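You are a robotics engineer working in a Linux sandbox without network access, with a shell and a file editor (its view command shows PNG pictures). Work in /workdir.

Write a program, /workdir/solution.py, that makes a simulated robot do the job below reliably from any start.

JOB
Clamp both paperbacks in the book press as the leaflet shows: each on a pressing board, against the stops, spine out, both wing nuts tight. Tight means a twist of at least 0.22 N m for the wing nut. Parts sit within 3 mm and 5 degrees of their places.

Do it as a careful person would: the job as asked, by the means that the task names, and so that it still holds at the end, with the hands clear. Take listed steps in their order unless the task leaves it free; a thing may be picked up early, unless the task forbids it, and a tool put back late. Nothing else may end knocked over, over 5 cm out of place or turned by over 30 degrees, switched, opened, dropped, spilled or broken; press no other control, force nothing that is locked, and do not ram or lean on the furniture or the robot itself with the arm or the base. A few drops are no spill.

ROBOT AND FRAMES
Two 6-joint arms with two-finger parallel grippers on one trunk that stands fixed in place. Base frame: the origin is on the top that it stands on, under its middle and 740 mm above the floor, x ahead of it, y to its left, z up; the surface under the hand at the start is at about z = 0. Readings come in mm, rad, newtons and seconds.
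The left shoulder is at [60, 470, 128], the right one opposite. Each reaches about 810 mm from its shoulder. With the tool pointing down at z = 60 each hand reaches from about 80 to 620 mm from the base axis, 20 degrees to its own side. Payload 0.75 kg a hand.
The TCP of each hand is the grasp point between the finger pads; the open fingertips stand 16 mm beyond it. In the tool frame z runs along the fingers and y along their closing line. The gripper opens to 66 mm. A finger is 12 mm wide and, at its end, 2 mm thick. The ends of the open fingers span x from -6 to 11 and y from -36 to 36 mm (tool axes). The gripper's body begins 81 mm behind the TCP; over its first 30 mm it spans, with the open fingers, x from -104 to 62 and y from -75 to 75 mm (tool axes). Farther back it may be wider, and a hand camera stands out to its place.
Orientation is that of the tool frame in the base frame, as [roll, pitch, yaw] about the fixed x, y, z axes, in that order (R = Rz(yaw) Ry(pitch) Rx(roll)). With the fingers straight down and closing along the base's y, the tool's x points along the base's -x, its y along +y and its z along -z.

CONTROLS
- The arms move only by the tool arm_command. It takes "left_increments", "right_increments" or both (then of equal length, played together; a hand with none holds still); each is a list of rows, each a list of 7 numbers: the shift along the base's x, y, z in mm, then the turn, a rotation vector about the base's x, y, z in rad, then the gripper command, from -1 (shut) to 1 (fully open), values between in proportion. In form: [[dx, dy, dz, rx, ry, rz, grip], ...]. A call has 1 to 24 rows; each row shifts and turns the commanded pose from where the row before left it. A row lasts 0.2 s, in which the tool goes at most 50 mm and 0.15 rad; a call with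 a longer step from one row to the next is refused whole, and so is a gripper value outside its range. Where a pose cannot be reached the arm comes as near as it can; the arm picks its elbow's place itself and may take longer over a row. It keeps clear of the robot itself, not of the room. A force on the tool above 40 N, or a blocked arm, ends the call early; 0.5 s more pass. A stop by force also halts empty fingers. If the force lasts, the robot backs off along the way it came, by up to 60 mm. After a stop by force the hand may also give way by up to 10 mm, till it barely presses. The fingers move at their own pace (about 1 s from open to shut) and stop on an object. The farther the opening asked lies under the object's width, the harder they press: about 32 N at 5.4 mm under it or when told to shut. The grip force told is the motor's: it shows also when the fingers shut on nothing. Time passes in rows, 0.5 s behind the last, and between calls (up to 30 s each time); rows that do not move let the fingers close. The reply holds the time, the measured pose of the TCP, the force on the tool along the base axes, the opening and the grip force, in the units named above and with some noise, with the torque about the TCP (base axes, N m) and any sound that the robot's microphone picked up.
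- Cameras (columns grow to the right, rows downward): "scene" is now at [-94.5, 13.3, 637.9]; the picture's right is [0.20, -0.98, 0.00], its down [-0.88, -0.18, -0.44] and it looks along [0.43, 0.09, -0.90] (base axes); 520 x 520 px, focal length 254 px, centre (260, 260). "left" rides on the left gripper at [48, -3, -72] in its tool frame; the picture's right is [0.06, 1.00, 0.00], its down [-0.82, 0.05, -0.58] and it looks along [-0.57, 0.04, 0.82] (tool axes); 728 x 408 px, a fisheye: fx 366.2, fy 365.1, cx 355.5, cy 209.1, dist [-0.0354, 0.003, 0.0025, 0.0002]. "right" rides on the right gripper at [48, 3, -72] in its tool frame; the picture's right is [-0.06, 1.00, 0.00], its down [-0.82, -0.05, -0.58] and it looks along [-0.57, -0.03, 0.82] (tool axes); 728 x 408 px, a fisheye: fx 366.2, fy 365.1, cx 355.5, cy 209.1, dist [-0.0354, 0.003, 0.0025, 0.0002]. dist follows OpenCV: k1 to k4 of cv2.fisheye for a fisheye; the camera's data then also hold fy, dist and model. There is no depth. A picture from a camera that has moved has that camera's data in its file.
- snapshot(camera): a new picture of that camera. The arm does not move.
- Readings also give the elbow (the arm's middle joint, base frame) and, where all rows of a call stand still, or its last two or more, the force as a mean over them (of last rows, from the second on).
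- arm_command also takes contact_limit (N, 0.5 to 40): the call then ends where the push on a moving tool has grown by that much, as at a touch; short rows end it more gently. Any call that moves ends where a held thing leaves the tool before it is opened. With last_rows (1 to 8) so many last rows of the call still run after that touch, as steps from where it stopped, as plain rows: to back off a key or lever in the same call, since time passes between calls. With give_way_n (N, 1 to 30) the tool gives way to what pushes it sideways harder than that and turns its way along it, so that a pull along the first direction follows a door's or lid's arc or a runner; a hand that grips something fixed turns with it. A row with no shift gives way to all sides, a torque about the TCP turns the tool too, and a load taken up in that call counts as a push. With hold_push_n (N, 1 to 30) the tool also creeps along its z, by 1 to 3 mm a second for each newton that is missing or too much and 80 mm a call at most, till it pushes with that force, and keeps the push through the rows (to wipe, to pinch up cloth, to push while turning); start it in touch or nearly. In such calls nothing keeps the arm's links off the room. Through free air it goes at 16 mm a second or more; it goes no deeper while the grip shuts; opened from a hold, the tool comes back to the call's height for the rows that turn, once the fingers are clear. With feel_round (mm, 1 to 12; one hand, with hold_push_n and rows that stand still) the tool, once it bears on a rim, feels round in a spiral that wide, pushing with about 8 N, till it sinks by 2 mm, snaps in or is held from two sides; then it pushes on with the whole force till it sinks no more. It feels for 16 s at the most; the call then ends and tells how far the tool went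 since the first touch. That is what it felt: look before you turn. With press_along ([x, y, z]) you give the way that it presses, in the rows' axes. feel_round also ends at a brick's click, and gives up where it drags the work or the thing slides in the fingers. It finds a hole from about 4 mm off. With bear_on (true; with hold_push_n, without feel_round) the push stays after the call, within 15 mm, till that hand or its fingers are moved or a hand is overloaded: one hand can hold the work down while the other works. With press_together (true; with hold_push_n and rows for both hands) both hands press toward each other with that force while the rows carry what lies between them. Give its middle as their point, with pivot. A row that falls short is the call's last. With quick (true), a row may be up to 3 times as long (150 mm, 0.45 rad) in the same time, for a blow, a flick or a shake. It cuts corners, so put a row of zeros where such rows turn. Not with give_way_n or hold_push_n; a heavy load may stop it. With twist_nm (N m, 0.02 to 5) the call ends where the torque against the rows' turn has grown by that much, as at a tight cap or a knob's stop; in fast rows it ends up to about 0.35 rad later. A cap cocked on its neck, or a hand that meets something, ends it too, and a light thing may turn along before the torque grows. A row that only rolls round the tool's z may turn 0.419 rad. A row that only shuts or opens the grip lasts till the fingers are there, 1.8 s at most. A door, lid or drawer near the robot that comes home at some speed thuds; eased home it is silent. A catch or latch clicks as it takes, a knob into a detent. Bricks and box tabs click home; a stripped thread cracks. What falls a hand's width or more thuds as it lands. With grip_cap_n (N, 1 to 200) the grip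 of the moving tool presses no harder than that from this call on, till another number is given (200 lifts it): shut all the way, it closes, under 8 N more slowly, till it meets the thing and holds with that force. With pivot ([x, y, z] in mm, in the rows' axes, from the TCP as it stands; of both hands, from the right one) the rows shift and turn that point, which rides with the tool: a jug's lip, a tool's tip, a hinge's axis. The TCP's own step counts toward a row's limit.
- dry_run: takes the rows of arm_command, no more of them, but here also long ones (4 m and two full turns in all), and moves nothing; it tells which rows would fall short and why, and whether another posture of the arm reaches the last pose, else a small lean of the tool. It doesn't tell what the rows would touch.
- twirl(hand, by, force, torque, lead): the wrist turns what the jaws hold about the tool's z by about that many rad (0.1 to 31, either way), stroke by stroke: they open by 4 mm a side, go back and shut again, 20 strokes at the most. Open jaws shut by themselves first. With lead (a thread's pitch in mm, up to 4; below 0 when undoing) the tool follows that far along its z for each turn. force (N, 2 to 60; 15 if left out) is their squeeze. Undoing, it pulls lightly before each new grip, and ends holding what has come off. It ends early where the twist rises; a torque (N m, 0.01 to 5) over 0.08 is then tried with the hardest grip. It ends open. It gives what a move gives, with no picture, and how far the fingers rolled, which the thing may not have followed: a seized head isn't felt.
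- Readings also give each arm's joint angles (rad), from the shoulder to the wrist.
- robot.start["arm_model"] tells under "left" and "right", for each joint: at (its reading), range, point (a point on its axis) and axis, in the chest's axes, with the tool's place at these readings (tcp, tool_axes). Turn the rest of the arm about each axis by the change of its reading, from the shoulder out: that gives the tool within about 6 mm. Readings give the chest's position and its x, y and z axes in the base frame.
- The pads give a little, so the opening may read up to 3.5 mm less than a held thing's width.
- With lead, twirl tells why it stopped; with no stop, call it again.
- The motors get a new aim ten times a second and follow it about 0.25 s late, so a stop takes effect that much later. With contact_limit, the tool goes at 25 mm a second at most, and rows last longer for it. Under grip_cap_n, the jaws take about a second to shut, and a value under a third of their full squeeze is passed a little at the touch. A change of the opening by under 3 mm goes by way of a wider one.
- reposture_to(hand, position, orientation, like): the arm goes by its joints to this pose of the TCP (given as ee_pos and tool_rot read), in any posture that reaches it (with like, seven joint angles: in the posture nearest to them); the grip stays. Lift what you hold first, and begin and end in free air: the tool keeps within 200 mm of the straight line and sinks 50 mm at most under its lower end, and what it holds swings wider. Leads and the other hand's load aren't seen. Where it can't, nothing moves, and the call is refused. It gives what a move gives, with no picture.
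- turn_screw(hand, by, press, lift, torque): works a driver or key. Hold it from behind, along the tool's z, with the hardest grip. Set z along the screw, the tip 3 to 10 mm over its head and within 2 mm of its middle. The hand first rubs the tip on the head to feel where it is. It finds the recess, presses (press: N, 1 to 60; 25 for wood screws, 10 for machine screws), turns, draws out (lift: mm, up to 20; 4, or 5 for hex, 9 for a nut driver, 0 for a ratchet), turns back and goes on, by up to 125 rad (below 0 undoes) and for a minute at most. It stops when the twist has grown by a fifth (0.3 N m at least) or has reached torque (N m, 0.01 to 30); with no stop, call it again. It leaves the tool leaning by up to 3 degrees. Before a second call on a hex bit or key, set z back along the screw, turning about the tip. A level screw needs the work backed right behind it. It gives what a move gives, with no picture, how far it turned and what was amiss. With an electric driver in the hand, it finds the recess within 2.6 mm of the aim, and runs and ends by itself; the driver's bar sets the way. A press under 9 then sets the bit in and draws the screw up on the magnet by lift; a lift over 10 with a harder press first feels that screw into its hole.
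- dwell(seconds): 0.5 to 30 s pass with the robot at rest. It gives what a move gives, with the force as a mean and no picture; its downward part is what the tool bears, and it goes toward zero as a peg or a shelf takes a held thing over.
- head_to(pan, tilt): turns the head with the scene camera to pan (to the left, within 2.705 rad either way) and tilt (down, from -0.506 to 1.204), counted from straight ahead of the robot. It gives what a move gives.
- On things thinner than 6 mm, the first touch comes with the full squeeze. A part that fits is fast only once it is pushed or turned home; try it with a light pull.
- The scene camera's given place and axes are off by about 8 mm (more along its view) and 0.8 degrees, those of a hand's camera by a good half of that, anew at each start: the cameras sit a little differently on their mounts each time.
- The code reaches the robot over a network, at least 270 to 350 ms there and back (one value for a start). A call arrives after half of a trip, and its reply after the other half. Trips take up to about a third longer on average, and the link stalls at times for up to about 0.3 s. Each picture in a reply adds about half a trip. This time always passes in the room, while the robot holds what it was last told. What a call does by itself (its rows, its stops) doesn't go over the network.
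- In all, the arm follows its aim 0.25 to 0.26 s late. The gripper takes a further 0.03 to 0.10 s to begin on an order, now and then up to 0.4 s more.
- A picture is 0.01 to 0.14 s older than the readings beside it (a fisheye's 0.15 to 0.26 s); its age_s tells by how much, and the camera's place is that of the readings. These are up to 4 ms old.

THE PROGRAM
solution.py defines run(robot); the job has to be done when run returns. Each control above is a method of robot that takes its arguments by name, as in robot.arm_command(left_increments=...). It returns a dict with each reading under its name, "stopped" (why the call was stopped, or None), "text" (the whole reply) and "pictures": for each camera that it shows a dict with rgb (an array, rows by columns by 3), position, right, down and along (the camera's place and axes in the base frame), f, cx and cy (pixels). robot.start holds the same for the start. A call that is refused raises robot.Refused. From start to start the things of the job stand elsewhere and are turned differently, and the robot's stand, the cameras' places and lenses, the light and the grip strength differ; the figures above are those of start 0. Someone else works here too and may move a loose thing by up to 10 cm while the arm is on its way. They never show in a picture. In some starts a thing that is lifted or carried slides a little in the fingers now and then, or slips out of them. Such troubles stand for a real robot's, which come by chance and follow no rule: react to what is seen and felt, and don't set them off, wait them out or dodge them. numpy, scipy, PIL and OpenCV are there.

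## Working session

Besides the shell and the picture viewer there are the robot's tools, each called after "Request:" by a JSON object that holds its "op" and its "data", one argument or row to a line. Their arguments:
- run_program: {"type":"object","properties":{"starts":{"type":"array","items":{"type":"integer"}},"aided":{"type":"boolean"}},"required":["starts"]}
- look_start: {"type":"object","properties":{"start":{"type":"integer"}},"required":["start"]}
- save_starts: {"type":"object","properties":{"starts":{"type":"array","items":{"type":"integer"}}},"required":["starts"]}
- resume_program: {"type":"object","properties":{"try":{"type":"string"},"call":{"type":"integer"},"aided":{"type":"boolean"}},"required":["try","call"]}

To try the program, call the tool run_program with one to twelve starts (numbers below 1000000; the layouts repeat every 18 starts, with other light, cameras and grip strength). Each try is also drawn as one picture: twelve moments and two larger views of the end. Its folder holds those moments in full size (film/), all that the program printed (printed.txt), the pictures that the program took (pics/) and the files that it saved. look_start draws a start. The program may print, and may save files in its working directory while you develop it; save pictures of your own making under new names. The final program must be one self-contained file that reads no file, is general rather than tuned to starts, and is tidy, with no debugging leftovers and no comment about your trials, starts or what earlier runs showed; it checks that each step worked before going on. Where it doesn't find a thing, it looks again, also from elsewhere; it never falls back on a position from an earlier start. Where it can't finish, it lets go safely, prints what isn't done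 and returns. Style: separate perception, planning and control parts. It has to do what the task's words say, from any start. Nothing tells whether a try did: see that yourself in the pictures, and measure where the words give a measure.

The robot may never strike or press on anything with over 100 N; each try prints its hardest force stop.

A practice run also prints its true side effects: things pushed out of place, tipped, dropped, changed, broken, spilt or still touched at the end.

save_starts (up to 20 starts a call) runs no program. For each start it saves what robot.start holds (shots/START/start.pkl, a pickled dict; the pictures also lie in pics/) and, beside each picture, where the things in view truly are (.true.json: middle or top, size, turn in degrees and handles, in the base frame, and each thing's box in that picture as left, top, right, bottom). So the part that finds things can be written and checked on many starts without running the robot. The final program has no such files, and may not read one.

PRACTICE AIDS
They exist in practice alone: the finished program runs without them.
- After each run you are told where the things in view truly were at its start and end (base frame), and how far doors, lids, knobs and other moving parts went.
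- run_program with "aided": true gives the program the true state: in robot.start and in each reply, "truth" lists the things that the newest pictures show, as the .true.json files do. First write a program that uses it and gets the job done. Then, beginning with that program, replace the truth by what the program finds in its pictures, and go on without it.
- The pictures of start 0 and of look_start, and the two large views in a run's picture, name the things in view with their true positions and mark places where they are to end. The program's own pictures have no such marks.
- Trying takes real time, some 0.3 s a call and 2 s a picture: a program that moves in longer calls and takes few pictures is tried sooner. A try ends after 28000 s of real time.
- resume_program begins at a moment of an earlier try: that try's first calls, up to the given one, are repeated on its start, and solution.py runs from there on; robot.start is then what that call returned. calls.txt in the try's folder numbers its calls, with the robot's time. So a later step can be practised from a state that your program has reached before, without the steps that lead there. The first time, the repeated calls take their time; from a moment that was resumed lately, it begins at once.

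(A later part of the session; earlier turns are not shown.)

```bash
cd /workdir && cat src/i_plan.py src/f_drive.py src/h_hand.py
```

```text
# ============================================================================
# Planning: which hand takes a thing how, and where it hands the thing over
# ============================================================================

# A thing's poses that one grasp has to serve, the first being where it rests
Stop = collections.namedtuple("Stop", "poses cost")
Leg = collections.namedtuple("Leg", "hand grasp stop final")

# Turning a nut with the fingertips: their gap, the roll before they meet the wings, and the wrist's range
STROKE_GAP, FREE_ROLL, ROLL_END = 24.0, 52 * DEG, 2.9


def stop_at(pose, cost=0.0, rise=40.0):
    return Stop(np.array([pose, shift(rise / 2 * Z) @ pose, shift(rise * Z) @ pose]), cost)


def nearer_hand(point):
    return HANDS[int(point[1] < 0)]


def lowest(shape, pose):
    return carry(pose, shape.hull)[:, 2].min()


class Planner:
    """Chooses hands, grasps and places by reach and by room."""

    LOW_THINGS, REGRASP = 36.0, 7.0
    BODY = np.array([(x, side * y, z) for x, y, z in ((62, 22, -62), (-104, 30, -81), (40, 75, -81), (-40, 75, -81)) for side in (-1, 1)])

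    def __init__(self, world, router):
        self.world, self.router = world, router
        self.bare = lambda points: np.zeros(points.shape[:-1], bool)

    def strain(self, hand, tools):
        """How awkward these tool poses are; infinite where the arm can't take them.

        The hand's body comes down among the low things only where the table was seen to be bare.
        """
        layout, tools = tools.shape[:-2], tools.reshape(-1, 4, 4)
        joints, spare = self.world.joints_for(hand, tools)
        body = tools[:, 2, 3] + (tools[:, 2, :3] @ self.BODY.T).min(1)
        allowed = self.router.allows(hand, joints, spare) & (body > 15)
        low = allowed & (body < self.LOW_THINGS)
        corners = tools[low, None, :3, 3] + self.BODY @ tools[low, :3, :3].transpose(0, 2, 1)
        allowed[low] = (self.bare(corners * (1, 1, 0)) | (corners[..., 2] > self.LOW_THINGS)).all(1)
        room = self.world.drives[hand].arm.room(joints)
        cost = np.maximum(60 - spare, 0) / 10 + 5 * np.maximum(0.35 - room, 0) + np.arccos(np.clip(-tools[:, 2, 2], -1, 1))
        cost += np.maximum(np.abs(joints[:, 3]) - 1, 0) + np.maximum(70 - body, 0) / 20 + 8 * low
        return np.where(allowed, cost, np.inf).reshape(layout)

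    def roomy(self, hand, tools, gap, but=(), margin=3.0):
        """Whether the hand and its forearm keep off the things at all these tool poses."""
        obstacles = self.router.obstacles(but)
        return all(self.router.room(self.router.limbs(hand, joints, gap), obstacles, -margin - 3) > margin
                   for joints in self.world.joints_for(hand, tools)[0])

    def choose(self, options, but=(), gap=66.0, margin=3.0):
        """Of (cost, hand, tool poses) the cheapest that can be done, as (hand, tool poses)."""
        options = [(cost + self.strain(hand, np.array(tools)).max(), hand, tools) for cost, hand, tools in options]
        for cost, hand, tools in sorted(options, key=lambda option: option[0]):
            if np.isfinite(cost) and self.roomy(hand, tools, gap, but, margin):
                return hand, tools
        return None, None

    def viewpoint(self, hand, point, distance, unlike=()):
        """A tool pose from which the hand's camera looks at a point, near the present one or unlike others."""
        options, now = [], self.world.tool(hand)
        for heading, lean, farther in itertools.product(range(0, 360, 30), (0, 20, 35, -12, -24), (1.0, 1.4)):
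            tool = turn(heading * DEG * Z) @ turn(lean * DEG * Y) @ pointing(0 * Z, Y, -Z)
            tool = shift(point - carry(tool @ MOUNTS[hand], farther * distance * Z)) @ tool
            turns = [separation(tool, other)[1] for other in unlike]
            cost = -3 * min(*turns, 1.6) if turns else 2 * separation(tool, now)[1]
            options.append((cost + 12 * (lean < 0) + 12 * (farther > 1), hand, [tool]))
        _, tools = self.choose(options, margin=25.0)
        return tools and tools[0]

    def turner(self, nut):
        """The hand that can roll right round with its fingertips at a nut, and its lean as a rotation vector."""
        leans = [0 * Z] + [lean * DEG * np.array([np.cos(heading), np.sin(heading), 0])
                           for lean in range(4, 33, 4) for heading in np.arange(0, 360, 15) * DEG]
        options = []
        for hand, lean in itertools.product(HANDS, leans):
            tool = between_wings(self.world.pose(nut), lean)
            rolls = np.linspace(-ROLL_END, ROLL_END, 12) - self.world.joints_for(hand, tool)[0][5]
            options.append((60 * lean @ lean, hand, [tool @ turn(roll * Z) for roll in rolls]))
        hand, tools = self.choose(options, [nut], STROKE_GAP)
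        return hand, hand and angle_between(tools[0][:3, 2], -Z) * unit(np.cross(tools[0][:3, 2], Z))

    def pusher(self, book, face, way, gap):
        """The hand that can push a book's face so far up to this pose, and its pose in the face's frame."""
        options = [(cost, hand, [face @ tool, face @ shift(-(way + 14) * Y) @ tool]) for hand in HANDS for cost, tool in pushes(book, gap)]
        hand, tools = self.choose(options, [book], gap)
        return hand, hand and inverse(face) @ tools[0]

    def free_places(self, thing, bare, rests):
        """Stops on the bare table where a thing may be set down in one of these poses, at any turn."""
        places = np.array(list(itertools.product(range(-20, 500, 30), range(-300, 301, 30), [0])))
        stops = []
        for rest, yaw in itertools.product(rests, np.arange(0, 360, 30) * DEG):
            pose = turn(yaw * Z) @ rest
            footprint = carry(pose, thing.shape.hull) * (1, 1, 0)
            stops += [stop_at(shift(place) @ pose, self.REGRASP) for place in places[bare(places[:, None] + footprint).all(1)]]
        return stops

    def makeshift_leg(self, thing, bare):
        """A leg that takes a small thing, held anyhow, to the bare table between the arms."""
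        pose = self.world.pose(thing)
        rest = shift(*-pose[:2, 3], -lowest(thing.shape, pose)) @ pose
        places = [stop._replace(cost=np.hypot(*stop.poses[0][:2, 3] - (150, 0)) / 40) for stop in self.free_places(thing, bare, [rest])]
        leg = self.next_leg(thing, places, grasps=makeshift_grasps(thing.shape, pose), margin=12.0)
        return leg and leg._replace(final=False)

    def next_leg(self, thing, targets, between=(), grasps=None, margin=-0.5):
        """The first leg of the cheapest way that takes a thing to one of the targets, by way of other places if need be."""
        pose, holder = self.world.pose(thing), self.world.holder(thing)
        ways = [(hand, grasp) for hand in HANDS for grasp in grasps or thing.grasps]
        if holder:
            tool = inverse(self.world.values[thing])
            alike = min(range(len(ways)), key=lambda i: np.dot((1, 60), separation(ways[i][1].pose, tool)))
            ways.append((holder, ways[alike][1]._replace(pose=tool)))
        stops = [stop_at(pose), *targets, *between]
        final = np.isin(np.arange(len(stops)), np.arange(len(targets)) + 1)
        poses, costs = np.array([stop.poses for stop in stops]), np.array([stop.cost for stop in stops])
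        floors = np.array([min(lowest(thing.shape, stop.poses[0]), 12) for stop in stops])
        table = np.zeros((len(stops), len(ways)))
        for i, (hand, grasp) in enumerate(ways):
            tools = np.concatenate([poses @ grasp.pose, poses[:, :1] @ grasp.pose @ shift(-30 * Z)], axis=1)
            strain = self.strain(hand, tools).max(1)
            tips = tools[:, 0, 2, 3] + (tools[:, 0, 2, :3] @ FINGER_ENDS.T).min(1)
            as_held = bool(holder) and i == len(ways) - 1
            allowed = ((tips > floors - 2.5) | as_held) & (final | (strain < 4.5) | (np.arange(len(stops)) == 0))
            table[:, i] = np.where(allowed, strain + grasp.cost / 2, np.inf)
        if holder:
            table[0] = [np.inf] * (len(ways) - 1) + [0]
        for _ in range(400):
            chain = self.cheapest(table, costs, final)
            if chain is None:
                break
            tight = [(stop, way) for stop, way in chain
                     if not (holder and stop == 0)
                     and not self.serves(thing, stops[stop], *ways[way], margin if final[stop] else 12.0 if stop else -0.5)]
            if not tight:
                return Leg(*ways[chain[0][1]], stops[chain[1][0]], final[chain[1][0]])
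            for stop, way in tight:
                table[stop, way] = np.inf
        return None

    def serves(self, thing, stop, hand, grasp, margin):
        """Whether there is room for a grasp at a stop."""
        return self.roomy(hand, stop.poses @ grasp.pose, grasp.opening, [thing], margin)

    @staticmethod
    def cheapest(table, costs, final):
        """The cheapest chain of (stop, way) pairs from stop 0 to a final stop."""
        to_go = np.where(final, costs, np.inf)
        for _ in range(2):
            held = (table + to_go[:, None]).min(0)
            to_go = np.where(final, costs, costs + (table + held).min(1))
            to_go[0] = np.inf
        stop, chain = 0, []
        while not final[stop]:
            held = (table + to_go[:, None]).min(0)
            way = (table[stop] + held).argmin()
            if not np.isfinite(table[stop, way] + held[way]):
                return None
            chain += [(stop, way), ((table[:, way] + to_go).argmin(), way)]
            stop = chain[-1][0]
        return chain


def plate_stops(press, height):
    """A board or the platen at its height in the press, either way round, and over the studs."""
    return [Stop(np.array([press @ flat(0, 0, level, yaw) for level in (height + over, STUD_TOP, STUD_TOP + 12)]), cost)
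            for yaw in (0, np.pi) for over, cost in ((6, 0.0), (12, 3 * Planner.REGRASP))]


def wiggle(size):
    """Shifts and turns that rub a plate's two holes round on the studs."""
    k = np.arange(1, 23)
    sizes = size * np.interp(k, (0, 4, 10, 19, 22), (0, 0, 1, 1, 0))
    return np.column_stack([0.8 * sizes * np.cos(1.05 * k), sizes * np.sin(1.05 * k), sizes * np.sin(0.65 * k) / 130])


def star(size, heading):
    """Shifts and turns that rub a plate to and fro, each time in another direction."""
    k = np.arange(1, 23)
    sizes = size * np.interp(k, (0, 2, 19, 22), (0, 1, 1, 0))
    out, headings = sizes * np.sin(2 * np.pi * k / 7), heading + 0.15 * k
    return np.column_stack([out * np.cos(headings), out * np.sin(headings), sizes * np.sin(0.65 * k) / 325])


def guesses():
    """Shifts and turns at which to try a plate on the studs, the likeliest first."""
    steps = sorted(itertools.product((0, -1, 1), repeat=3), key=lambda step: np.abs(step).sum())
    return np.array([steps[0], *steps[:15]]) * (2.4, 2.4, DEG)


BOOK_SHORT, BOOK_RETREAT, END_GAP = 25.0, 34.0, 34.0


def book_tilted(book, height, tilt):
    """In the press's frame: a book that stands on its fore edge, short of the stops, with the spine raised."""
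    return turn(-tilt * X, np.array([0, STOP_Y - BOOK_SHORT, height])) @ shift(-BOOK_SHORT * Y) @ book_seat(book, height)


def book_seat(book, height):
    return shift(0, STOP_Y - BOOK_WIDTH / 2, height + book.shape.bounds[1, 2])


def book_stops(press, book, height):
    """A tilted book on its board, and where the hand would have it with the spine let down and in drawing back."""
    stops = []
    for tilt in np.array([30, 37, 44, 51, 58]) * DEG:
        tilted, spine = book_tilted(book, height, tilt), -BOOK_WIDTH / 2 * Y
        lowered = shift(carry(book_tilted(book, height, 0) - tilted, spine) - 6 * Y) @ tilted @ shift(17 * Z)
        stops.append(Stop(press @ np.array([tilted, lowered, lowered @ shift(-BOOK_RETREAT * Y)]), abs(tilt - 37 * DEG) * 6))
    return stops


def book_face(side):
    """In a book's frame, the middle of its spine (side 0) or of an end, with y pointing into the book."""
    return flat(side * BOOK_LENGTH / 2, 0, 0, side * np.pi / 2) if side else shift(0, -BOOK_WIDTH / 2, 0)


def pushes(book, gap):
    """Tool poses, in a face's frame, that meet a book with both fingertips so far apart; each with its cost."""
    options, thickness = [], np.ptp(book.shape.bounds[:, 2])
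    for turned, lean, cant in itertools.product((0, 1), np.array([-30, -20, -10, 0, 10, 22, 35, 50, 60]) * DEG, (0, -7, 7)):
        tool = turn(cant / gap * Y) @ turn(lean * X) @ pointing(0 * Z, (2 * turned - 1) * X, -Z)
        bulge = (thickness / 2 + 2) * max(np.tan(FINGER_TAPERS[turned] - lean), 0)
        tool = shift((0, -bulge, -2 + abs(cant) / 4) - carry(tool, FINGER_ENDS[turned])) @ tool
        options.append((2 * abs(lean - 22 * DEG) + bulge / 4 + abs(cant) / 3 + 2.5 * turned, tool))
    return options


def on_stud(side, level, yaw=0.0):
    return flat(side * STUD_X, 0, level, yaw)


def nut_stops(press, sides):
    """A nut on one of these studs at any turn: where its thread starts, and over the stud."""
    return [Stop(press @ np.array([on_stud(side, level, yaw) for level in (THREAD_START, STUD_TOP + 8, STUD_TOP + 24)]), 0.0)
            for side in sides for yaw in np.arange(0, 360, 15) * DEG]


def between_wings(nut, lean):
    """The tool pose with the fingertips on either side of a nut's hub, leaning by a rotation vector."""
    height = 11 + 9 * np.linalg.norm(lean)
    return shift(carry(nut, height * Z)) @ turn(lean) @ flat(0, 0, FINGERTIP, yaw_of(nut)) @ pointing(0 * Z, Y, -Z)


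# ============================================================================
# Control: one arm's motion
# ============================================================================

class Link:
    """The robot with its newest readings."""

    def __init__(self, robot):
        self.robot, self.readings = robot, dict(robot.start)

    def call(self, control, **arguments):
        try:
            reply = getattr(self.robot, control)(**arguments)
        except self.robot.Refused as refusal:
            raise Trouble(f"{control} was refused: {refusal}") from refusal
        self.readings.update(reply)
        return reply


class Drive:
    """Moves an arm's joint readings along paths, leading each joint by its friction and its load."""

    BAND = np.array([1.3, 12.5, 4.5, 0.8, 3.5, 2.8]) / 1000
    NOTCH = np.array([0.9, 1.0, 1.2, 1.8, 1.8, 1.8]) / 1000
    STIFFNESS = np.array([400, 380, 400, 150, 150, 60]) * 1000.0
    OPEN = 66.0

    def __init__(self, link, hand):
        self.link, self.hand = link, hand
        self.arm = Kinematics(link.readings["arm_model"][hand], link.readings["chest position"])
        self.aim, self.sag, self.lead = self.joints, np.zeros(6), np.zeros(6)
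        self.opening, self.anchored = self.OPEN, False

    def read(self, name):
        return np.array(self.link.readings[f"{self.hand}_{name}"])

    @property
    def joints(self):
        return self.read("joint angles")[self.arm.used] * self.arm.signs

    @property
    def gap(self):
        return float(self.read("finger_gap"))

    def anchor(self):
        """Makes the commanded pose a known one again, as it isn't at first and after a stop."""
        if not self.anchored:
            self.anchored, aim = True, self.joints + self.sag
            pose, like = self.arm.tool(aim), self.read("joint angles").tolist()
            self.link.call("reposture_to", hand=self.hand, position=pose[:3, 3].tolist(), like=like,
                           orientation=Rotation.from_matrix(pose[:3, :3]).as_euler("xyz").tolist())
            self.aim, self.lead = aim, np.zeros(6)

    def send(self, steps, **options):
        """Plays rows of shifts and turns; returns why they were stopped, if they were."""
        grip = float(np.clip(2 * self.opening / self.OPEN - 1, -1, 1))
        rows = [[*map(float, step), grip] for step in steps]
        for first in range(0, len(rows), 24):
            reply = self.link.call("arm_command", **{f"{self.hand}_increments": rows[first:first + 24]}, **options)
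            if reply["stopped"]:
                self.aim, self.lead, self.anchored = self.joints, np.zeros(6), False
                return reply["stopped"]
        return None

    def open_to(self, opening):
        if opening != self.opening:
            self.opening = opening
            self.send(np.zeros((1, 6)))

    def roll(self, angle, pace=0.4, **options):
        """Turns the last joint alone, clockwise as seen from behind the tool."""
        count, axis = int(abs(angle) / pace) + 1, self.arm.tool(self.aim)[:3, 2]
        self.aim = self.aim + angle * np.eye(6)[5]
        return self.send([np.r_[0 * Z, axis * angle / count]] * count + [np.zeros(6)] * 2, **options)

    @property
    def twist(self):
        """The torque that the last joint gives, clockwise as seen from behind the tool."""
        return float(-self.read("torque") @ self.arm.tool(self.joints)[:3, 2])

    def follow(self, path, touching=False, push=(0, 0, 0), rest=1, **options):
        """Passes through these joint readings, one to a row, while a push of the tool (N) builds up.

        In touch with something, a lag isn't taken for sag.
        """
        start = previous = self.joints
        pose, steps, plain = self.arm.tool(self.aim), [], self.aim - self.lead
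        side = np.clip((plain - start - self.sag) / self.BAND, -1, 1)
        needed = np.abs(np.array(path) - start).max(0) > self.NOTCH
        lead = np.r_[push, np.cross(pose[:3, 3], push)] @ self.arm.screws(start) / self.STIFFNESS
        for joints, fresh in zip(path, np.minimum(np.arange(1, len(path) + 1) / min(len(path), 4), 1)):
            side = np.clip(side + 2 * (joints - previous) / self.NOTCH, -1, 1)
            self.aim = np.where(needed, joints + self.sag + side * self.BAND, plain) + fresh * lead + (1 - fresh) * self.lead
            previous, before, pose = joints, pose, self.arm.tool(self.aim)
            step = np.concatenate([pose[:3, 3] - before[:3, 3], rotation_of(pose @ inverse(before))])
            parts = int(max(np.linalg.norm(step[:3]) / 49, np.linalg.norm(step[3:]) / 0.149)) + 1
            steps += [step / parts] * parts
        self.lead = lead
        stopped = self.send(steps + [np.zeros(6)] * rest, **options)
        if not touching and not stopped:
            lag = self.aim - self.joints
            slid = np.abs(self.joints - start) > 3 * self.NOTCH
            self.sag = np.where(slid, lag - side * self.BAND, np.clip(self.sag, lag - self.BAND, lag + self.BAND))
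        return stopped


class Hand:
    """Moves a tool to true poses."""

    def __init__(self, name, world, router):
        self.name, self.world, self.router, self.drive = name, world, router, world.drives[name]

    @property
    def pose(self):
        return self.world.tool(self.name)

    @property
    def home(self):
        shoulder = self.drive.arm.shoulder
        return pointing((shoulder[0] + 210, 1.06 * shoulder[1], 300), Y, -Z)

    def paced(self, leg, pace):
        """A leg as rows of at most so many mm, that begin and end softly."""
        tools = [self.drive.arm.tool(joints) for joints in leg]
        gaps = np.array([separation(a, b) for a, b in zip(tools, tools[1:])])
        efforts = np.maximum.reduce([gaps[:, 0], 280 * gaps[:, 1], 260 * np.abs(np.diff(leg, axis=0)).max(1)])
        along = np.append(0, np.cumsum(efforts + 1e-9))
        count = int(np.ceil(along[-1] / pace)) + 2 * (along[-1] > 12)
        speeds = np.minimum(np.minimum(np.arange(count), np.arange(count)[::-1]) + 1, 3)
        marks = along[-1] * np.cumsum(speeds) / speeds.sum()
        return list(np.column_stack([np.interp(marks, along, column) for column in np.transpose(leg)]))

    def holding_at(self, pose):
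        """The tool pose that brings the held thing to this pose."""
        return pose @ inverse(self.world.values[self.world.held(self.name)])

    def go(self, path, **options):
        """Follows joint readings; goes on after an alarm about a lost load if the fingers still have it."""
        gap, load = self.drive.gap, self.world.held(self.name)
        stopped = self.drive.follow(path, **options)
        if stopped and "left the tool" in stopped and abs(self.drive.gap - gap) < 2:
            nearest = np.abs(np.array(path) - self.drive.joints).max(1).argmin()
            stopped = self.drive.follow(path[nearest:], **options)
        if load and (stopped or options.get("touching")):
            self.world.doubt(load, spread((0.8, 0.2, 0.8), (0.4, 2, 0.4), inverse(self.world.values[load])))
        require(not stopped, f"the {self.name} hand was {stopped}")

    def travel(self, goal):
        """Goes to a pose in free air, or as near as the arm reaches, round what is in the way."""
        self.drive.anchor()
        goal = self.router.drawn_in(self.name, goal)
        legs = self.router.route(self.name, goal, 15 * DEG) or self.router.route(self.name, goal)
        require(legs, f"the {self.name} hand has no free way")
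        self.go([row for leg in legs for row in self.paced(leg, 24.0 if self.world.held(self.name) else 34.0)], rest=2)

    def park(self):
        if separation(self.pose, self.home)[0] > 40:
            self.travel(self.home)

    def glide(self, *goals, pace=12.0, **options):
        """Goes along straight lines."""
        poses = [self.pose, *goals]
        path = np.vstack([self.router.line(self.name, a, b) for a, b in zip(poses, poses[1:])])
        require(np.abs(np.diff(path, axis=0)).max() < 0.3, f"the {self.name} arm can't follow the line")
        self.go(self.paced(path, pace), **options)

    def trace(self, poses, **options):
        """Passes through tool poses, one to a row, in touch with something."""
        self.go(self.world.joints_for(self.name, poses)[0], touching=True, **options)

    def settle(self, goal, within=0.8, tries=4, lever=100.0):
        """Goes to a pose and corrects till it is off by no more than this sideways."""
        for _ in range(tries):
            off = goal[:3, 3] - self.pose[:3, 3]
            if max(np.hypot(*off[:2]), abs(off[2]) / 1.5, lever * separation(goal, self.pose)[1]) < within:
                break
            self.glide(goal, pace=8.0)

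    def withdraw(self, distance):
        self.glide(self.router.drawn_in(self.name, self.pose @ shift(-distance * Z)))

    def lift(self, height, **options):
        self.glide(self.router.drawn_in(self.name, shift(height * Z) @ self.pose), **options)
```

```bash
cd /workdir && cat src/j_skills.py
```

```text
# ============================================================================
# Control: finding, taking and setting down things
# ============================================================================

class Handler:
    """Knows the things on the table and gets any of them into a hand that can put it in its place."""

    def __init__(self, robot):
        self.link = Link(robot)
        self.world = World({hand: Drive(self.link, hand) for hand in HANDS})
        self.eyes, self.router = Eyes(self.link, self.world), Router(self.world)
        self.planner = Planner(self.world, self.router)
        self.hands = {hand: Hand(hand, self.world, self.router) for hand in HANDS}
        self.press, self.leaflet = Thing("press", press_shape(), [shift(0, 0, 0)]), Thing("leaflet", leaflet_shape())
        self.boards, self.nuts = [make_board(), make_board()], [make_nut(), make_nut()]
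        self.books, self.platen = [make_book("green"), make_book("pink")], make_platen()
        self.kinds = [[self.press], self.boards, self.books[:1], self.books[1:], [self.platen], self.nuts]
        self.rack, self.clutter, self.grasps = Thing("parts holder", rack_shape()), Thing("clutter", Shape()), {}

    @property
    def stack(self):
        """The press and what lies in it."""
        return [self.press] + [thing for thing, carrier in self.world.carrier.items() if carrier is self.press]

    @property
    def stack_top(self):
        return BED + sum(PLATEN_THICK if thing is self.platen else np.ptp(thing.shape.bounds[:, 2])
                         for thing in self.stack[1:] if thing not in self.nuts)

    def kind_of(self, thing):
        return next(kind for kind in self.kinds if thing in kind)

    def middle_of(self, thing):
        return carry(self.world.pose(thing), thing.shape.bounds.mean(0))

    def use(self, name):
        """Gives a hand the room to work in."""
        self.hands[HANDS[name == "left"]].park()
        return self.hands[name]

    def park(self):
        for hand in self.hands.values():
            hand.park()

    def scan(self, pan=0.0, tilt=1.0):
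        """Brings all loose things up to date from a scene picture, with the hands out of the way."""
        world = self.world
        self.park()
        self.link.call("head_to", pan=pan, tilt=tilt)
        picture = self.eyes.picture("scene")
        for kind in self.kinds:
            for thing in kind:
                loose = thing in world.values and thing not in world.carrier
                if loose and not self.eyes.see(picture, thing) and thing not in (self.press, *self.nuts):
                    world.forget(thing)
            self.eyes.find(picture, kind)
        if self.rack not in world.values and all(book in world.values for book in self.books):
            rack = rack_under(*map(world.pose, self.books))
            if rack is not None:
                world.place(self.rack, rack, (12, 12, 0.5), (0.2, 0.2, 3))
                self.eyes.see(picture, self.rack, roving=False)
        camera = world.camera("scene", picture)
        leaflet = find_leaflet(picture, camera)
        if leaflet is not None:
            world.place(self.leaflet, leaflet, 10, 3)
        if not pan:
            nuts = [nut for nut in self.nuts if nut in world.values and not self.eyes.vague(nut)]
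            self.clutter.shape = clutter_shape(picture, camera, self.eyes.bare_table(picture, 1, nuts), world.values.get(self.leaflet))
            world.place(self.clutter, np.eye(4), 10, 3)
            self.planner.bare = self.eyes.bare_table(picture, 3, nuts)
        return picture

    def search(self, thing):
        """Looks round with the head, then with the hands, till the thing is known."""
        for pan, tilt in ((0.0, 1.0), (0.5, 1.0), (-0.5, 1.0), (0.0, 1.2)):
            if not self.confirm(thing):
                self.eyes.find(self.scan(pan, tilt), self.kind_of(thing), [self.stack_top])
        places = [np.array([x, y, 0]) for x, y in itertools.product((400, 200, 560, 40), (-280, -80, 120, 340))]
        round_press = [self.middle_of(self.press)] * 2 if self.press in self.world.values else []
        for place in round_press + self.eyes.refuted[thing.name][::-1] + places:
            if not self.confirm(thing):
                self.examine(thing, place, 330, [self.world.tool(nearer_hand(place))])
        require(self.confirm(thing), f"the {thing.name} isn't to be seen")

    def confirm(self, thing):
        """Tells whether a thing is known, after closer looks if it was only vaguely seen."""
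        for _ in range(3):
            if self.eyes.vague(thing):
                self.look_closer(thing)
        return thing in self.world.values

    def look_closer(self, thing):
        """Finds a loose thing anew with a hand's camera. Where two looks show none, the scene camera is no more believed."""
        point, views, self.eyes.doubtful[thing] = self.middle_of(thing), [], True
        for _ in range(2):
            self.examine(thing, point, 170 + 0.75 * np.ptp(thing.shape.bounds[:, 0]), views)
            if thing in self.world.values and not self.eyes.vague(thing):
                return
            views.append(self.world.tool(nearer_hand(point)))
        self.eyes.refuted[thing.name].append(point)

    def examine(self, thing, point, distance, unlike=()):
        """Looks for a thing with a hand's camera, in place of any vague idea of its kind; it may lie askew on something."""
        name, kind = nearer_hand(point), self.kind_of(thing)
        aimed = self.view(name, point, distance, unlike)
        for other in filter(self.eyes.vague, kind):
            self.world.forget(other)
        if aimed:
            picture = self.eyes.picture(name)
            self.eyes.find(picture, kind, [4.0, 22.0, BED, self.stack_top])
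            by_press = self.press in self.world.values and np.hypot(*(point - self.middle_of(self.press))[:2]) < 150
            self.eyes.find(picture, [thing], np.arange(8, STUD_TOP + 1 if by_press else 30, 14), askew=6.0)

    def view(self, name, point, distance, unlike=()):
        """Aims a hand's camera at a point, if it can."""
        tool = self.planner.viewpoint(name, point, distance, unlike)
        if tool is not None:
            hand = self.use(name)
            hand.travel(tool)
            hand.drive.open_to(Drive.OPEN)
        return tool is not None

    def inspect(self, hand, thing):
        """Makes sure of where a thing is, from elsewhere if need be; tells whether the first look did."""
        views = []
        for name in (hand.name, hand.name, *HANDS):
            if views and not self.view(name, self.middle_of(thing), 230, views):
                continue
            if self.eyes.look(name, thing, besides=[other for other in self.stack if other is not thing]):
                return not views
            views.append(self.world.tool(name))
        self.world.forget(thing)
        raise Trouble(f"the {thing.name} isn't where it was put")

    def calibrate(self):
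        """Finds each arm's and camera's errors by looking at the press from several sides."""
        world, press = self.world, self.press
        for name in HANDS:
            self.eyes.check_fingers(name)
        self.search(press)
        world.place(press, levelled(world.pose(press), 0), (30, 30, 0.4), (0.15, 0.15, 5))
        for name in HANDS:
            views, seen = [], 0
            for thing in [press, self.platen, *self.boards, press] * 2:
                while seen < 4 and thing in world.values and self.view(name, self.middle_of(thing), 290, views):
                    views.append(world.tool(name))
                    if not self.eyes.look(name, thing):
                        break
                    seen += 1
            require(seen, f"the {name} hand's camera sees nothing that it knows")

    def fetch(self, thing, targets):
        """Takes a thing so that a hand can bring it to one of the targets; returns the hand and that target."""
        for _ in range(8):
            leg = self.first_leg(thing, targets)
            hand = self.use(leg.hand)
            if self.world.holder(thing) or self.take(hand, thing, leg.grasp):
                if leg.final:
                    return hand, leg.stop.poses[0]
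                self.set_down(hand, leg.stop.poses[0])
        raise Trouble(f"the {thing.name} doesn't stay where it was")

    def first_leg(self, thing, targets):
        """The way straight to a target, else to a place for another grasp; a nut may be taken there anyhow."""
        self.search(thing)
        holder = self.world.holder(thing)
        makeshift = holder and not self.grasps[holder].width
        leg = not makeshift and self.planner.next_leg(thing, targets())
        if not leg:
            places = self.free_places(thing)
            self.search(thing)
            leg = not makeshift and self.planner.next_leg(thing, targets(), places)
        if not leg and thing in self.nuts:
            leg = self.planner.makeshift_leg(thing, self.eyes.bare_table(self.scan(), 7))
        if not leg and not holder:
            self.world.place(thing, self.world.pose(thing), 10, 5)
            self.look_closer(thing)
        require(leg, f"no hand can bring the {thing.name} to its place")
        return leg

    def free_places(self, thing):
        """Where a thing may stand for a while: on the bare table, and a nut also on the platen's handle."""
        places = self.planner.free_places(thing, self.eyes.bare_table(self.scan(), 7), thing.rests[:2])
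        if self.world.holder(thing):
            places += [stop_at(shift(8 * Z) @ place.poses[0], 2 * Planner.REGRASP) for place in places]
        if thing in self.nuts and self.platen in self.stack:
            handle = self.world.pose(self.platen)
            places += [stop_at(handle @ flat(x, 0, HANDLE_TOP, yaw), 2 * Planner.REGRASP, 24)
                       for x in (-35, 0, 35) for yaw in np.arange(0, 360, 15) * DEG]
        return places

    def reach_for(self, hand, thing, grasp):
        """Shuts the fingers on a thing, looking on the way; gives up if it isn't where the grasp was planned."""
        world, planned = self.world, self.world.pose(thing)
        beside = [self.rack] * (thing in self.nuts and self.rack in world.values)
        for back in (110, 45, 24):
            tool = world.pose(thing) @ grasp.pose @ shift(-back * Z)
            if back > 30:
                hand.travel(tool)
            else:
                hand.settle(tool, 2.0, 2)
            hand.drive.open_to(grasp.opening)
            picture = self.eyes.picture(hand.name)
            if not self.eyes.see(picture, thing):
                world.forget(thing)
                self.eyes.find(picture, self.kind_of(thing))
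                return False
            for other in beside:
                self.eyes.see(picture, other, roving=False)
            distance, angle = separation(planned, world.pose(thing))
            if distance > 35 or angle > 0.35 or not self.planner.serves(thing, stop_at(world.pose(thing)), hand.name, grasp, -2.0):
                return False
        hand.settle(world.pose(thing) @ grasp.pose, 1.2, 3)
        hand.drive.open_to(0)
        fits = abs(hand.drive.gap - grasp.width + 1) < 3.5 if grasp.width else hand.drive.gap > 1
        require(fits, f"the fingers missed the {thing.name}")
        return True

    def take(self, hand, thing, grasp):
        """Grasps a thing and lifts it, unless it is in the press; tells whether it was there."""
        stowed = thing in self.stack
        try:
            if not self.reach_for(hand, thing, grasp):
                return False
        except Trouble:
            thing.shun(grasp)
            raise
        in_tool = inverse(hand.pose) @ self.world.pose(thing)
        in_tool = shift(-carry(in_tool, grasp.pose[:3, 3])[1] * Y) @ in_tool
        self.world.place(thing, in_tool, 1.5, 2.0, hand.name)
        self.grasps[hand.name] = grasp
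        if not stowed:
            self.raise_clear(hand, 40)
        self.check_hold(hand)
        return True

    def raise_clear(self, hand, least):
        """Lifts the held thing by at least so much, and over the studs if it is among them."""
        thing = self.world.held(hand.name)
        pose, press = self.world.pose(thing), self.world.pose(self.press)
        among = np.hypot(*(pose - press)[:2, 3]) < 130 and clearance(thing.shape, pose, self.press.shape, press) < 10
        hand.lift(max(least, among * (STUD_TOP + 10 - lowest(thing.shape, pose))), pace=8.0)

    def has_hold(self, hand):
        return hand.drive.gap > max(self.grasps[hand.name].width - 5, 1.0)

    def check_hold(self, hand, besides=(), *sought):
        """Makes sure that a hand still has its thing, and sees how it lies in the fingers."""
        thing = self.world.held(hand.name)
        require(self.has_hold(hand), f"the {thing.name} slipped out")
        self.eyes.look(hand.name, thing, *sought, besides=besides)

    def set_down(self, hand, pose):
        """Stands the held thing on what is below this pose."""
        hand.travel(hand.holding_at(shift(40 * Z) @ pose))
        self.check_hold(hand)
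        hand.settle(hand.holding_at(shift(8 * Z) @ pose), 1.5, 3)
        hand.glide(hand.holding_at(shift(-1.5 * Z) @ pose), pace=3.0, touching=True)
        thing = self.let_go(hand)
        self.world.place(thing, shift(*(self.world.pose(thing) - pose)[:2, 3], 0) @ pose, (2, 2, 0.7), (0.7, 0.7, 3))
        hand.withdraw(40)
        if not self.grasps[hand.name].width:
            self.look_closer(thing)
        elif not self.eyes.look(hand.name, thing):
            self.world.forget(thing)

    def let_go(self, hand):
        thing = self.world.held(hand.name)
        self.world.place(thing, self.world.pose(thing), 3, 3)
        hand.drive.open_to(self.grasps[hand.name].opening)
        return thing
```

```bash
cd /workdir && cat src/k_job.py
```

```text
# ============================================================================
# The job
# ============================================================================

class Job(Handler):
    """The leaflet's steps. Each can be taken up again from wherever it broke off."""

    SNUG, TIGHT = 0.24, 0.48

    def in_press(self, thing):
        return inverse(self.world.pose(self.press)) @ self.world.pose(thing)

    def on_press(self, hand, pose):
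        """The tool pose that brings the held thing to a pose in the press's frame."""
        return hand.holding_at(self.world.pose(self.press) @ pose)

    def stow(self, thing, pose=None):
        """Takes a thing to lie in the press from now on."""
        self.world.place(thing, self.in_press(thing) if pose is None else pose, (1.5, 1.5, 1), 1, self.press)

    def adopt(self, thing):
        """Has a close look at a thing that was found in the press, and takes it to belong there."""
        name = nearer_hand(self.middle_of(thing))
        self.view(name, self.middle_of(thing), 230)
        self.inspect(self.hands[name], thing)
        self.stow(thing)

    # ---- Boards and platen

    def holes(self, plate):
        return carry(self.in_press(plate), [-STUD_X * X, STUD_X * X])

    def plate_level(self, plate):
        return self.holes(plate)[:, 2].max()

    def over_studs(self, plate):
        return np.abs(np.abs(self.holes(plate)[:, :2]) - (STUD_X, 0)).max() < 7

    def on_studs(self, thing):
        known = thing in (*self.boards, self.platen) and thing in self.world.values
        return known and self.over_studs(thing) and BED - 6 < self.plate_level(thing) < STUD_TOP - 5

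    def plate_goal(self, hand, level, x=0.0, y=0.0, twist=0.0):
        """The tool pose that has the held plate square to the press, the nearer way round."""
        yaw = np.pi * round(yaw_of(self.in_press(self.world.held(hand.name))) / np.pi)
        return self.on_press(hand, flat(x, y, level, yaw + twist))

    def rub(self, hand, level, pattern, force):
        """Rubs the held plate about while it presses down."""
        hand.trace([self.plate_goal(hand, level, *point) for point in pattern], push=-force * Z)
        self.check_hold(hand, self.stack)

    def thread_plate(self, hand, plate, seat):
        """Brings the held plate over the studs and gets their tips into its holes."""
        self.eyes.look("scene", self.press)
        yaw = np.pi * round(yaw_of(inverse(self.world.pose(self.press)) @ seat) / np.pi)
        for aside in (-75, 75):
            tool = self.on_press(hand, flat(0, aside, STUD_TOP + 25, yaw))
            if self.planner.choose([(0, hand.name, [tool])], [plate], margin=10.0)[0]:
                hand.travel(tool)
                self.check_hold(hand, self.stack[1:], self.press)
        hand.travel(self.on_press(hand, flat(0, 0, STUD_TOP + (14 if plate is self.platen else 55), yaw)))
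        self.check_hold(hand, self.stack)
        hand.glide(self.plate_goal(hand, STUD_TOP + 14))
        self.check_hold(hand, self.stack)
        held = self.world.values[plate]
        for guess in guesses():
            require(separation(held, self.world.values[plate])[1] < 20 * DEG, f"the {plate.name} turns in the fingers")
            if not self.over_studs(plate):
                self.raise_clear(hand, 0)
            hand.settle(self.plate_goal(hand, STUD_TOP + 2.5, *guess), 0.6)
            self.rub(hand, STUD_TOP - 1, guess + wiggle(1.4), 7.0)
            if STUD_TOP - 5 < self.plate_level(plate) < STUD_TOP - 1:
                self.rub(hand, STUD_TOP - 5, guess + wiggle(1.4), 7.0)
            if self.on_studs(plate):
                return
        raise Trouble(f"the {plate.name} doesn't go on the studs")

    def lower_plate(self, hand, plate, height):
        """Takes the held plate down the studs, rubbing it free where it sticks."""
        stuck, reached = 0, self.plate_level(plate)
        height = max(height, BED - carry(inverse(self.world.values[plate]), FINGERTIP * Z)[2])
        while reached > height + 2 + min(stuck, 3):
            require(stuck < 8, f"the {plate.name} sticks on the studs")
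            level = max(reached - 30, THREAD_END if reached > THREAD_END - 2 else 0, height)
            if not stuck and reached > level + 3.5:
                hand.glide(self.plate_goal(hand, level), pace=4.0, touching=True, push=-2 * Z)
                self.check_hold(hand, self.stack)
            else:
                self.rub(hand, max(reached - 2, height), star(min(3.0 + stuck, 5.0), 2.0 * stuck), 5.0 + stuck / 2)
            before, reached = reached, self.plate_level(plate)
            stuck = stuck + 1 if reached > before - 2.5 else 0
        hand.glide(self.plate_goal(hand, reached), touching=True)

    def lies_flat(self, plate, height):
        return plate in self.stack and np.abs(self.holes(plate)[:, 2] - height).max() < 3

    def fit_plate(self, plate, height):
        """Threads a board or the platen on both studs and lays it at this height."""
        self.search(plate)
        if self.on_studs(plate) and not self.world.holder(plate):
            self.adopt(plate)
            if self.lies_flat(plate, height):
                return
        if self.on_studs(plate) and self.world.holder(plate):
            hand = self.hands[self.world.holder(plate)]
        else:
            hand, seat = self.fetch(plate, lambda: plate_stops(self.world.pose(self.press), height))
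            if not self.on_studs(plate):
                self.thread_plate(hand, plate, seat)
        self.lower_plate(hand, plate, height)
        self.let_go(hand)
        self.stow(plate, flat(0, 0, height, np.pi * round(yaw_of(self.in_press(plate)) / np.pi)))
        hand.lift(STUD_TOP + 35 - hand.pose[2, 3] + FINGERTIP)
        self.inspect(hand, plate)
        require(self.lies_flat(plate, height), f"the {plate.name} doesn't lie flat")

    # ---- Books

    def misfit(self, book, height):
        """A book's offsets from its seat along and across the press, and its turn."""
        return to_twist(inverse(book_seat(book, height)) @ self.in_press(book))[[0, 1, 5]]

    def lay_book(self, book, height):
        """Stands a book on its fore edge on the board and lets the spine down on the lower finger.

        If only one of its ends is easy to push later, it is laid a little towards that end.
        """
        seat = self.world.pose(self.press) @ book_seat(book, height)
        tools = {side: self.planner.pusher(book, seat @ book_face(side), 6, END_GAP)[1] for side in (-1, 1)}
        aside = sum(3.0 * side for side, tool in tools.items() if tool is not None and tool[1, 2] > -0.25)
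        hand, pose = self.fetch(book, lambda: book_stops(self.world.pose(self.press), book, height))
        tilt = angle_between(pose[:3, 2], Z)
        tilted, lying = (shift(aside * X) @ book_tilted(book, height, angle) for angle in (tilt, 0))
        hand.travel(self.on_press(hand, shift(35 * Z) @ tilted @ shift(-70 * Y)))
        self.eyes.look("scene", self.press, besides=[book])
        self.check_hold(hand, self.stack)
        hand.settle(self.on_press(hand, shift(18 * Z) @ tilted @ shift(-25 * Y)), 2.0, 2)
        self.check_hold(hand, self.stack)
        hand.settle(self.on_press(hand, shift(6 * Z) @ tilted), 0.8)
        self.check_hold(hand, self.stack)
        hand.settle(self.on_press(hand, shift(4 * Z) @ tilted), 0.6)
        hand.glide(self.on_press(hand, tilted), pace=1.5, touching=True, push=-3 * Z)
        start, spread_by, press = hand.pose, (Drive.OPEN - hand.drive.gap) / 2, self.world.pose(self.press)
        self.stow(book, lying)
        self.world.doubt(book, self.world.upright(book, (3, 4, 0), (0, 0, 3)))
        hand.drive.open_to(Drive.OPEN)
        edge = np.array([0, -BOOK_WIDTH / 2, book.shape.bounds[0, 2]])
        support = carry(press @ tilted, edge - spread_by * Z)
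        arc = [*np.linspace(tilt - np.arctan2(spread_by, BOOK_WIDTH), 7 * DEG, 5), -3 / BOOK_WIDTH]
        poses = [shift(carry(press @ shift(aside * X) @ book_tilted(book, height, angle), edge) - support) @ start for angle in arc]
        hand.glide(*poses[:-1], pace=4.0)
        hand.settle(poses[-2], 1.5, 2)
        hand.glide(poses[-1], pace=4.0)
        hand.settle(poses[-1], 1.5, 1)
        hand.glide(shift(-BOOK_RETREAT * (press @ tilted)[:3, 1]) @ poses[-1], pace=6.0)
        hand.lift(45)
        self.inspect(hand, book)

    def push_book(self, book, height, side, beyond):
        """Pushes a book's spine (side 0) or an end to its seat and so far beyond; tells whether a hand could."""
        world, gap = self.world, END_GAP if side else Drive.OPEN

        def course():
            """Where the push leaves the book in the press, and how far before that the fingers may meet it."""
            (x, y, yaw), seat = self.misfit(book, height), book_seat(book, height)
            way = max(side * x if side else -y, 0) + gap / 2 * abs(yaw)
            return shift(y * Y if side else x * X) @ seat, way

        def goal(ahead, up=0.0):
            return world.pose(self.press) @ pushed @ book_face(side) @ shift(0, ahead, up) @ tool

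        (pushed, way), tool = course(), np.eye(4)
        name, tool = self.planner.pusher(book, goal(0), way, gap)
        if not name:
            return False
        hand = self.use(name)
        hand.travel(goal(-way - 22, 75))
        hand.drive.open_to(Drive.OPEN)
        if not self.inspect(hand, book):
            self.use(name).travel(goal(-way - 22, 75))
        pushed, way = course()
        hand.drive.open_to(gap)
        hand.glide(goal(-way - 14, 25), goal(-way - 12))
        hand.settle(goal(-way - 6), 1.2, 3)
        hand.glide(goal(beyond - 2), pace=2.0, touching=not side)
        hand.glide(goal(beyond), pace=1.5, touching=not side)
        hand.glide(goal(-12), goal(-22, 75))
        self.stow(book, pushed)
        world.doubt(book, world.upright(book, (3, 2, 0), (0, 0, 2)))
        hand.drive.open_to(Drive.OPEN)
        self.inspect(hand, book)
        return True

    def seat_book(self, book, height):
        """Lays a book on its board and brings it against the stops and to the middle."""
        if book in self.stack:
            self.adopt(book)
        else:
            self.lay_book(book, height)
        at_stops, beyond = np.inf, {-1: 0.0, 1: 0.0}
        for _ in range(8):
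            x, y, yaw = self.misfit(book, height)
            side = np.sign(x)
            if y < max(at_stops - 1.5, -4.0) or abs(yaw) > 1.5 * DEG:
                require(self.push_book(book, height, 0, 2.0), f"no hand reaches the spine of the {book.name}")
                at_stops = self.misfit(book, height)[1]
            elif abs(x) > 1.8 and self.push_book(book, height, side, beyond[side]):
                beyond[side] = np.clip(beyond[side] + 0.7 * side * self.misfit(book, height)[0], -3, 4)
            else:
                require(abs(x) < 3.3, f"no hand reaches the end of the {book.name}")
                return
        raise Trouble(f"the {book.name} doesn't come to its place")

    # ---- Wing nuts

    def nut_level(self, nut):
        return self.in_press(nut)[2, 3]

    def on_a_stud(self, nut):
        astray = np.hypot(*np.abs(self.in_press(nut)[:2, 3]) - (STUD_X, 0))
        return not self.world.holder(nut) and astray < 6 and self.stack_top - 8 < self.nut_level(nut) < STUD_TOP

    def start_nut(self, nut):
        """Sets a nut on the tip of a free stud."""
        taken = [np.sign(self.in_press(other)[0, 3]) for other in self.nuts if other in self.stack]
        sides = [side for side in (-1, 1) if side not in taken]
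        hand, seat = self.fetch(nut, lambda: nut_stops(self.world.pose(self.press), sides))
        seat, around = levelled(inverse(self.world.pose(self.press)) @ seat, 0), [self.press, self.platen]
        side = np.sign(seat[0, 3])

        def goal(level, x=0.0, y=0.0):
            return self.on_press(hand, shift(x, y, 0) @ on_stud(side, level, yaw_of(seat)))

        hand.travel(goal(STUD_TOP + 40))
        self.check_hold(hand, around)
        hand.settle(goal(STUD_TOP + 12), 1.0)
        self.check_hold(hand, around)
        for guess in guesses()[:, :2]:
            hand.settle(goal(STUD_TOP + 3, *guess), 0.6)
            hand.trace([goal(STUD_TOP - 3, *guess + point[:2]) for point in wiggle(1.0)], push=-5 * Z)
            self.check_hold(hand, around)
            if self.nut_level(nut) < STUD_TOP - 2.5:
                break
        require(self.nut_level(nut) < STUD_TOP - 2.5, "the wing nut doesn't go on the stud")
        hand.glide(hand.pose, touching=True)
        self.let_go(hand)
        self.stow(nut, on_stud(side, THREAD_START, yaw_of(self.in_press(nut))))
        self.world.doubt(nut, self.world.upright(nut, (0, 0, 1.5), (2, 2, 4)))
        hand.withdraw(25)
        self.inspect(hand, nut)

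    def reach_nut(self, nut):
        """Sets the fingertips between the wings of a nut on its stud; returns the hand."""
        name, lean = self.planner.turner(nut)
        require(name, "no hand can turn the wing nut")
        hand = self.use(name)

        def entry():
            tools = between_wings(self.world.pose(nut), lean) @ np.array([turn(0 * Z), turn(np.pi * Z)])
            return tools[np.abs(self.world.joints_for(name, tools)[0][:, 5] + ROLL_END - np.pi / 2).argmin()]

        def wind_up():
            hand.drive.anchor()
            hand.drive.roll(self.world.joints_for(name, entry())[0][5] - hand.drive.joints[5])

        for _ in range(3):
            above = entry() @ shift(-25 * Z)
            if separation(hand.pose, above)[0] < 10 and angle_between(hand.pose[:3, 2], above[:3, 2]) < 0.1:
                wind_up()
            else:
                hand.travel(above)
            hand.drive.open_to(STROKE_GAP)
            if self.inspect(hand, nut):
                if separation(hand.pose, entry())[1] > 0.3:
                    wind_up()
                hand.settle(entry(), 1.5, 3)
                return hand
        raise Trouble("the wing nut is out of sight")

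    def turn_nut(self, nut, limit=None):
        """Gives a nut up to half a turn; with a limit by steps, and tells whether its twist reached that."""
        hand = self.reach_nut(nut)
        drive, start = hand.drive, hand.drive.joints[5]
        end = min(start + FREE_ROLL + np.pi, ROLL_END)
        if limit is None:
            reached = bool(drive.roll(end - start, 0.25, twist_nm=self.SNUG))
        else:
            stopped = drive.roll(FREE_ROLL - 10 * DEG)
            for _ in range(60):
                if stopped or drive.twist >= limit or drive.joints[5] > end - 0.1:
                    break
                stopped = drive.roll((12 if drive.twist < 0.17 else 3) * DEG * (1 if limit == self.SNUG else 0.4))
            astray = np.hypot(*(inverse(self.world.pose(nut)) @ hand.pose @ shift(FINGERTIP * Z))[:2, 3])
            reached = drive.twist >= limit and astray < 7
        turned = max(drive.joints[5] - start - FREE_ROLL, 0)
        self.world.values[nut] = self.world.values[nut] @ flat(0, 0, -PITCH * turned / (2 * np.pi), -turned)
        self.world.doubt(nut, self.world.upright(nut, (0.1, 0.1, 0.2), (0.5, 0.5, 10)))
        if drive.roll(-0.4):
            drive.roll(-0.2)
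        hand.glide(hand.pose @ shift(-24 * Z))
        return reached

    def screw_on(self, nut, height):
        """Starts a nut and runs it down to just over the platen at this height."""
        self.search(nut)
        if nut not in self.stack:
            if self.on_a_stud(nut):
                self.adopt(nut)
            else:
                self.start_nut(nut)
        for _ in range(24):
            if not self.on_a_stud(nut):
                self.world.place(nut, self.world.pose(nut), 3, 3)
                raise Trouble("the wing nut isn't on its stud")
            level = self.nut_level(nut)
            if level < height + 2.2 or (self.turn_nut(nut) and level < height + 3.5):
                return
        raise Trouble("the wing nut doesn't run down")

    def tighten(self, height):
        """Keeps the platen level by always turning the higher nut, and raises the twist by turns."""
        for nut in self.nuts:
            if nut not in self.stack:
                self.screw_on(nut, height)
        for limit in (self.SNUG, self.TIGHT, 0.9 * self.TIGHT):
            loose = list(self.nuts)
            for _ in range(14):
                if loose:
                    nut = max(loose, key=self.nut_level)
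                    if self.turn_nut(nut, limit):
                        loose.remove(nut)
            require(not loose, "a wing nut doesn't get tight")
        require(all(self.nut_level(nut) < height + 2.5 for nut in self.nuts), "a wing nut is stuck above the platen")

    # ---- The whole

    def steps(self):
        """What is to be done, in words and as calls."""
        steps, height = [("find the press", self.calibrate)], BED
        for which, board, book in zip(("first", "second"), self.boards, self.books):
            steps.append((f"put in the {which} board", functools.partial(self.fit_plate, board, height)))
            steps.append((f"put in the {book.name}", functools.partial(self.seat_book, book, height + BOARD_THICK)))
            height += BOARD_THICK + np.ptp(book.shape.bounds[:, 2])
        steps.append(("put on the platen", functools.partial(self.fit_plate, self.platen, height)))
        for which, nut in zip(("first", "second"), self.nuts):
            steps.append((f"screw on the {which} wing nut", functools.partial(self.screw_on, nut, height + PLATEN_THICK)))
        return steps + [("tighten the wing nuts", functools.partial(self.tighten, height + PLATEN_THICK))]

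    def attempt(self, step):
        """Does a step, getting clear and beginning again after trouble; tells whether it was done."""
        for _ in range(8):
            try:
                step()
                return True
            except (Trouble, np.linalg.LinAlgError) as trouble:
                print(f"Trouble: {trouble}.")
                for hand in self.hands.values():
                    with contextlib.suppress(Trouble):
                        self.get_clear(hand)
                if not any(self.on_studs(self.world.held(hand)) for hand in HANDS):
                    with contextlib.suppress(Trouble):
                        self.scan()
        return False

    def get_clear(self, hand):
        """Backs a hand out of whatever it is at; it keeps what it has a hold of."""
        thing = self.world.held(hand.name)
        hand.drive.send(np.zeros((4, 6)))
        if thing and self.has_hold(hand):
            if not self.on_studs(thing):
                self.raise_clear(hand, 25)
            self.check_hold(hand, self.stack)
        elif separation(hand.pose, hand.home)[0] > 40:
            if thing:
                self.world.forget(thing)
            if not hand.drive.opening:
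                hand.drive.open_to(min(hand.drive.gap + 14, Drive.OPEN))
            hand.withdraw(35)
            hand.lift(40)

    def leave(self):
        """Sets down what the hands still hold and takes them out of the way."""
        for hand in self.hands.values():
            thing = self.world.held(hand.name)
            if thing and not self.on_studs(thing):
                with contextlib.suppress(Trouble):
                    leg = self.planner.next_leg(thing, self.free_places(thing))
                    require(leg, f"there is no place for the {thing.name}")
                    self.set_down(hand, leg.stop.poses[0])
            if self.world.held(hand.name):
                with contextlib.suppress(Trouble):
                    hand.lift(-lowest(thing.shape, self.world.pose(thing)), pace=4.0, contact_limit=18.0)
                self.let_go(hand)
                with contextlib.suppress(Trouble):
                    self.get_clear(hand)
        self.attempt(self.park)


def run(robot):
    job = Job(robot)
    steps = job.steps()
    try:
        while steps and job.attempt(steps[0][1]):
            steps.pop(0)
    except Exception as error:
        print(f"Broken off by {error!r}.")
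    job.leave()
    print("Not done: " + ", ".join(words for words, _ in steps) + "." if steps else "Both paperbacks are clamped.")
```

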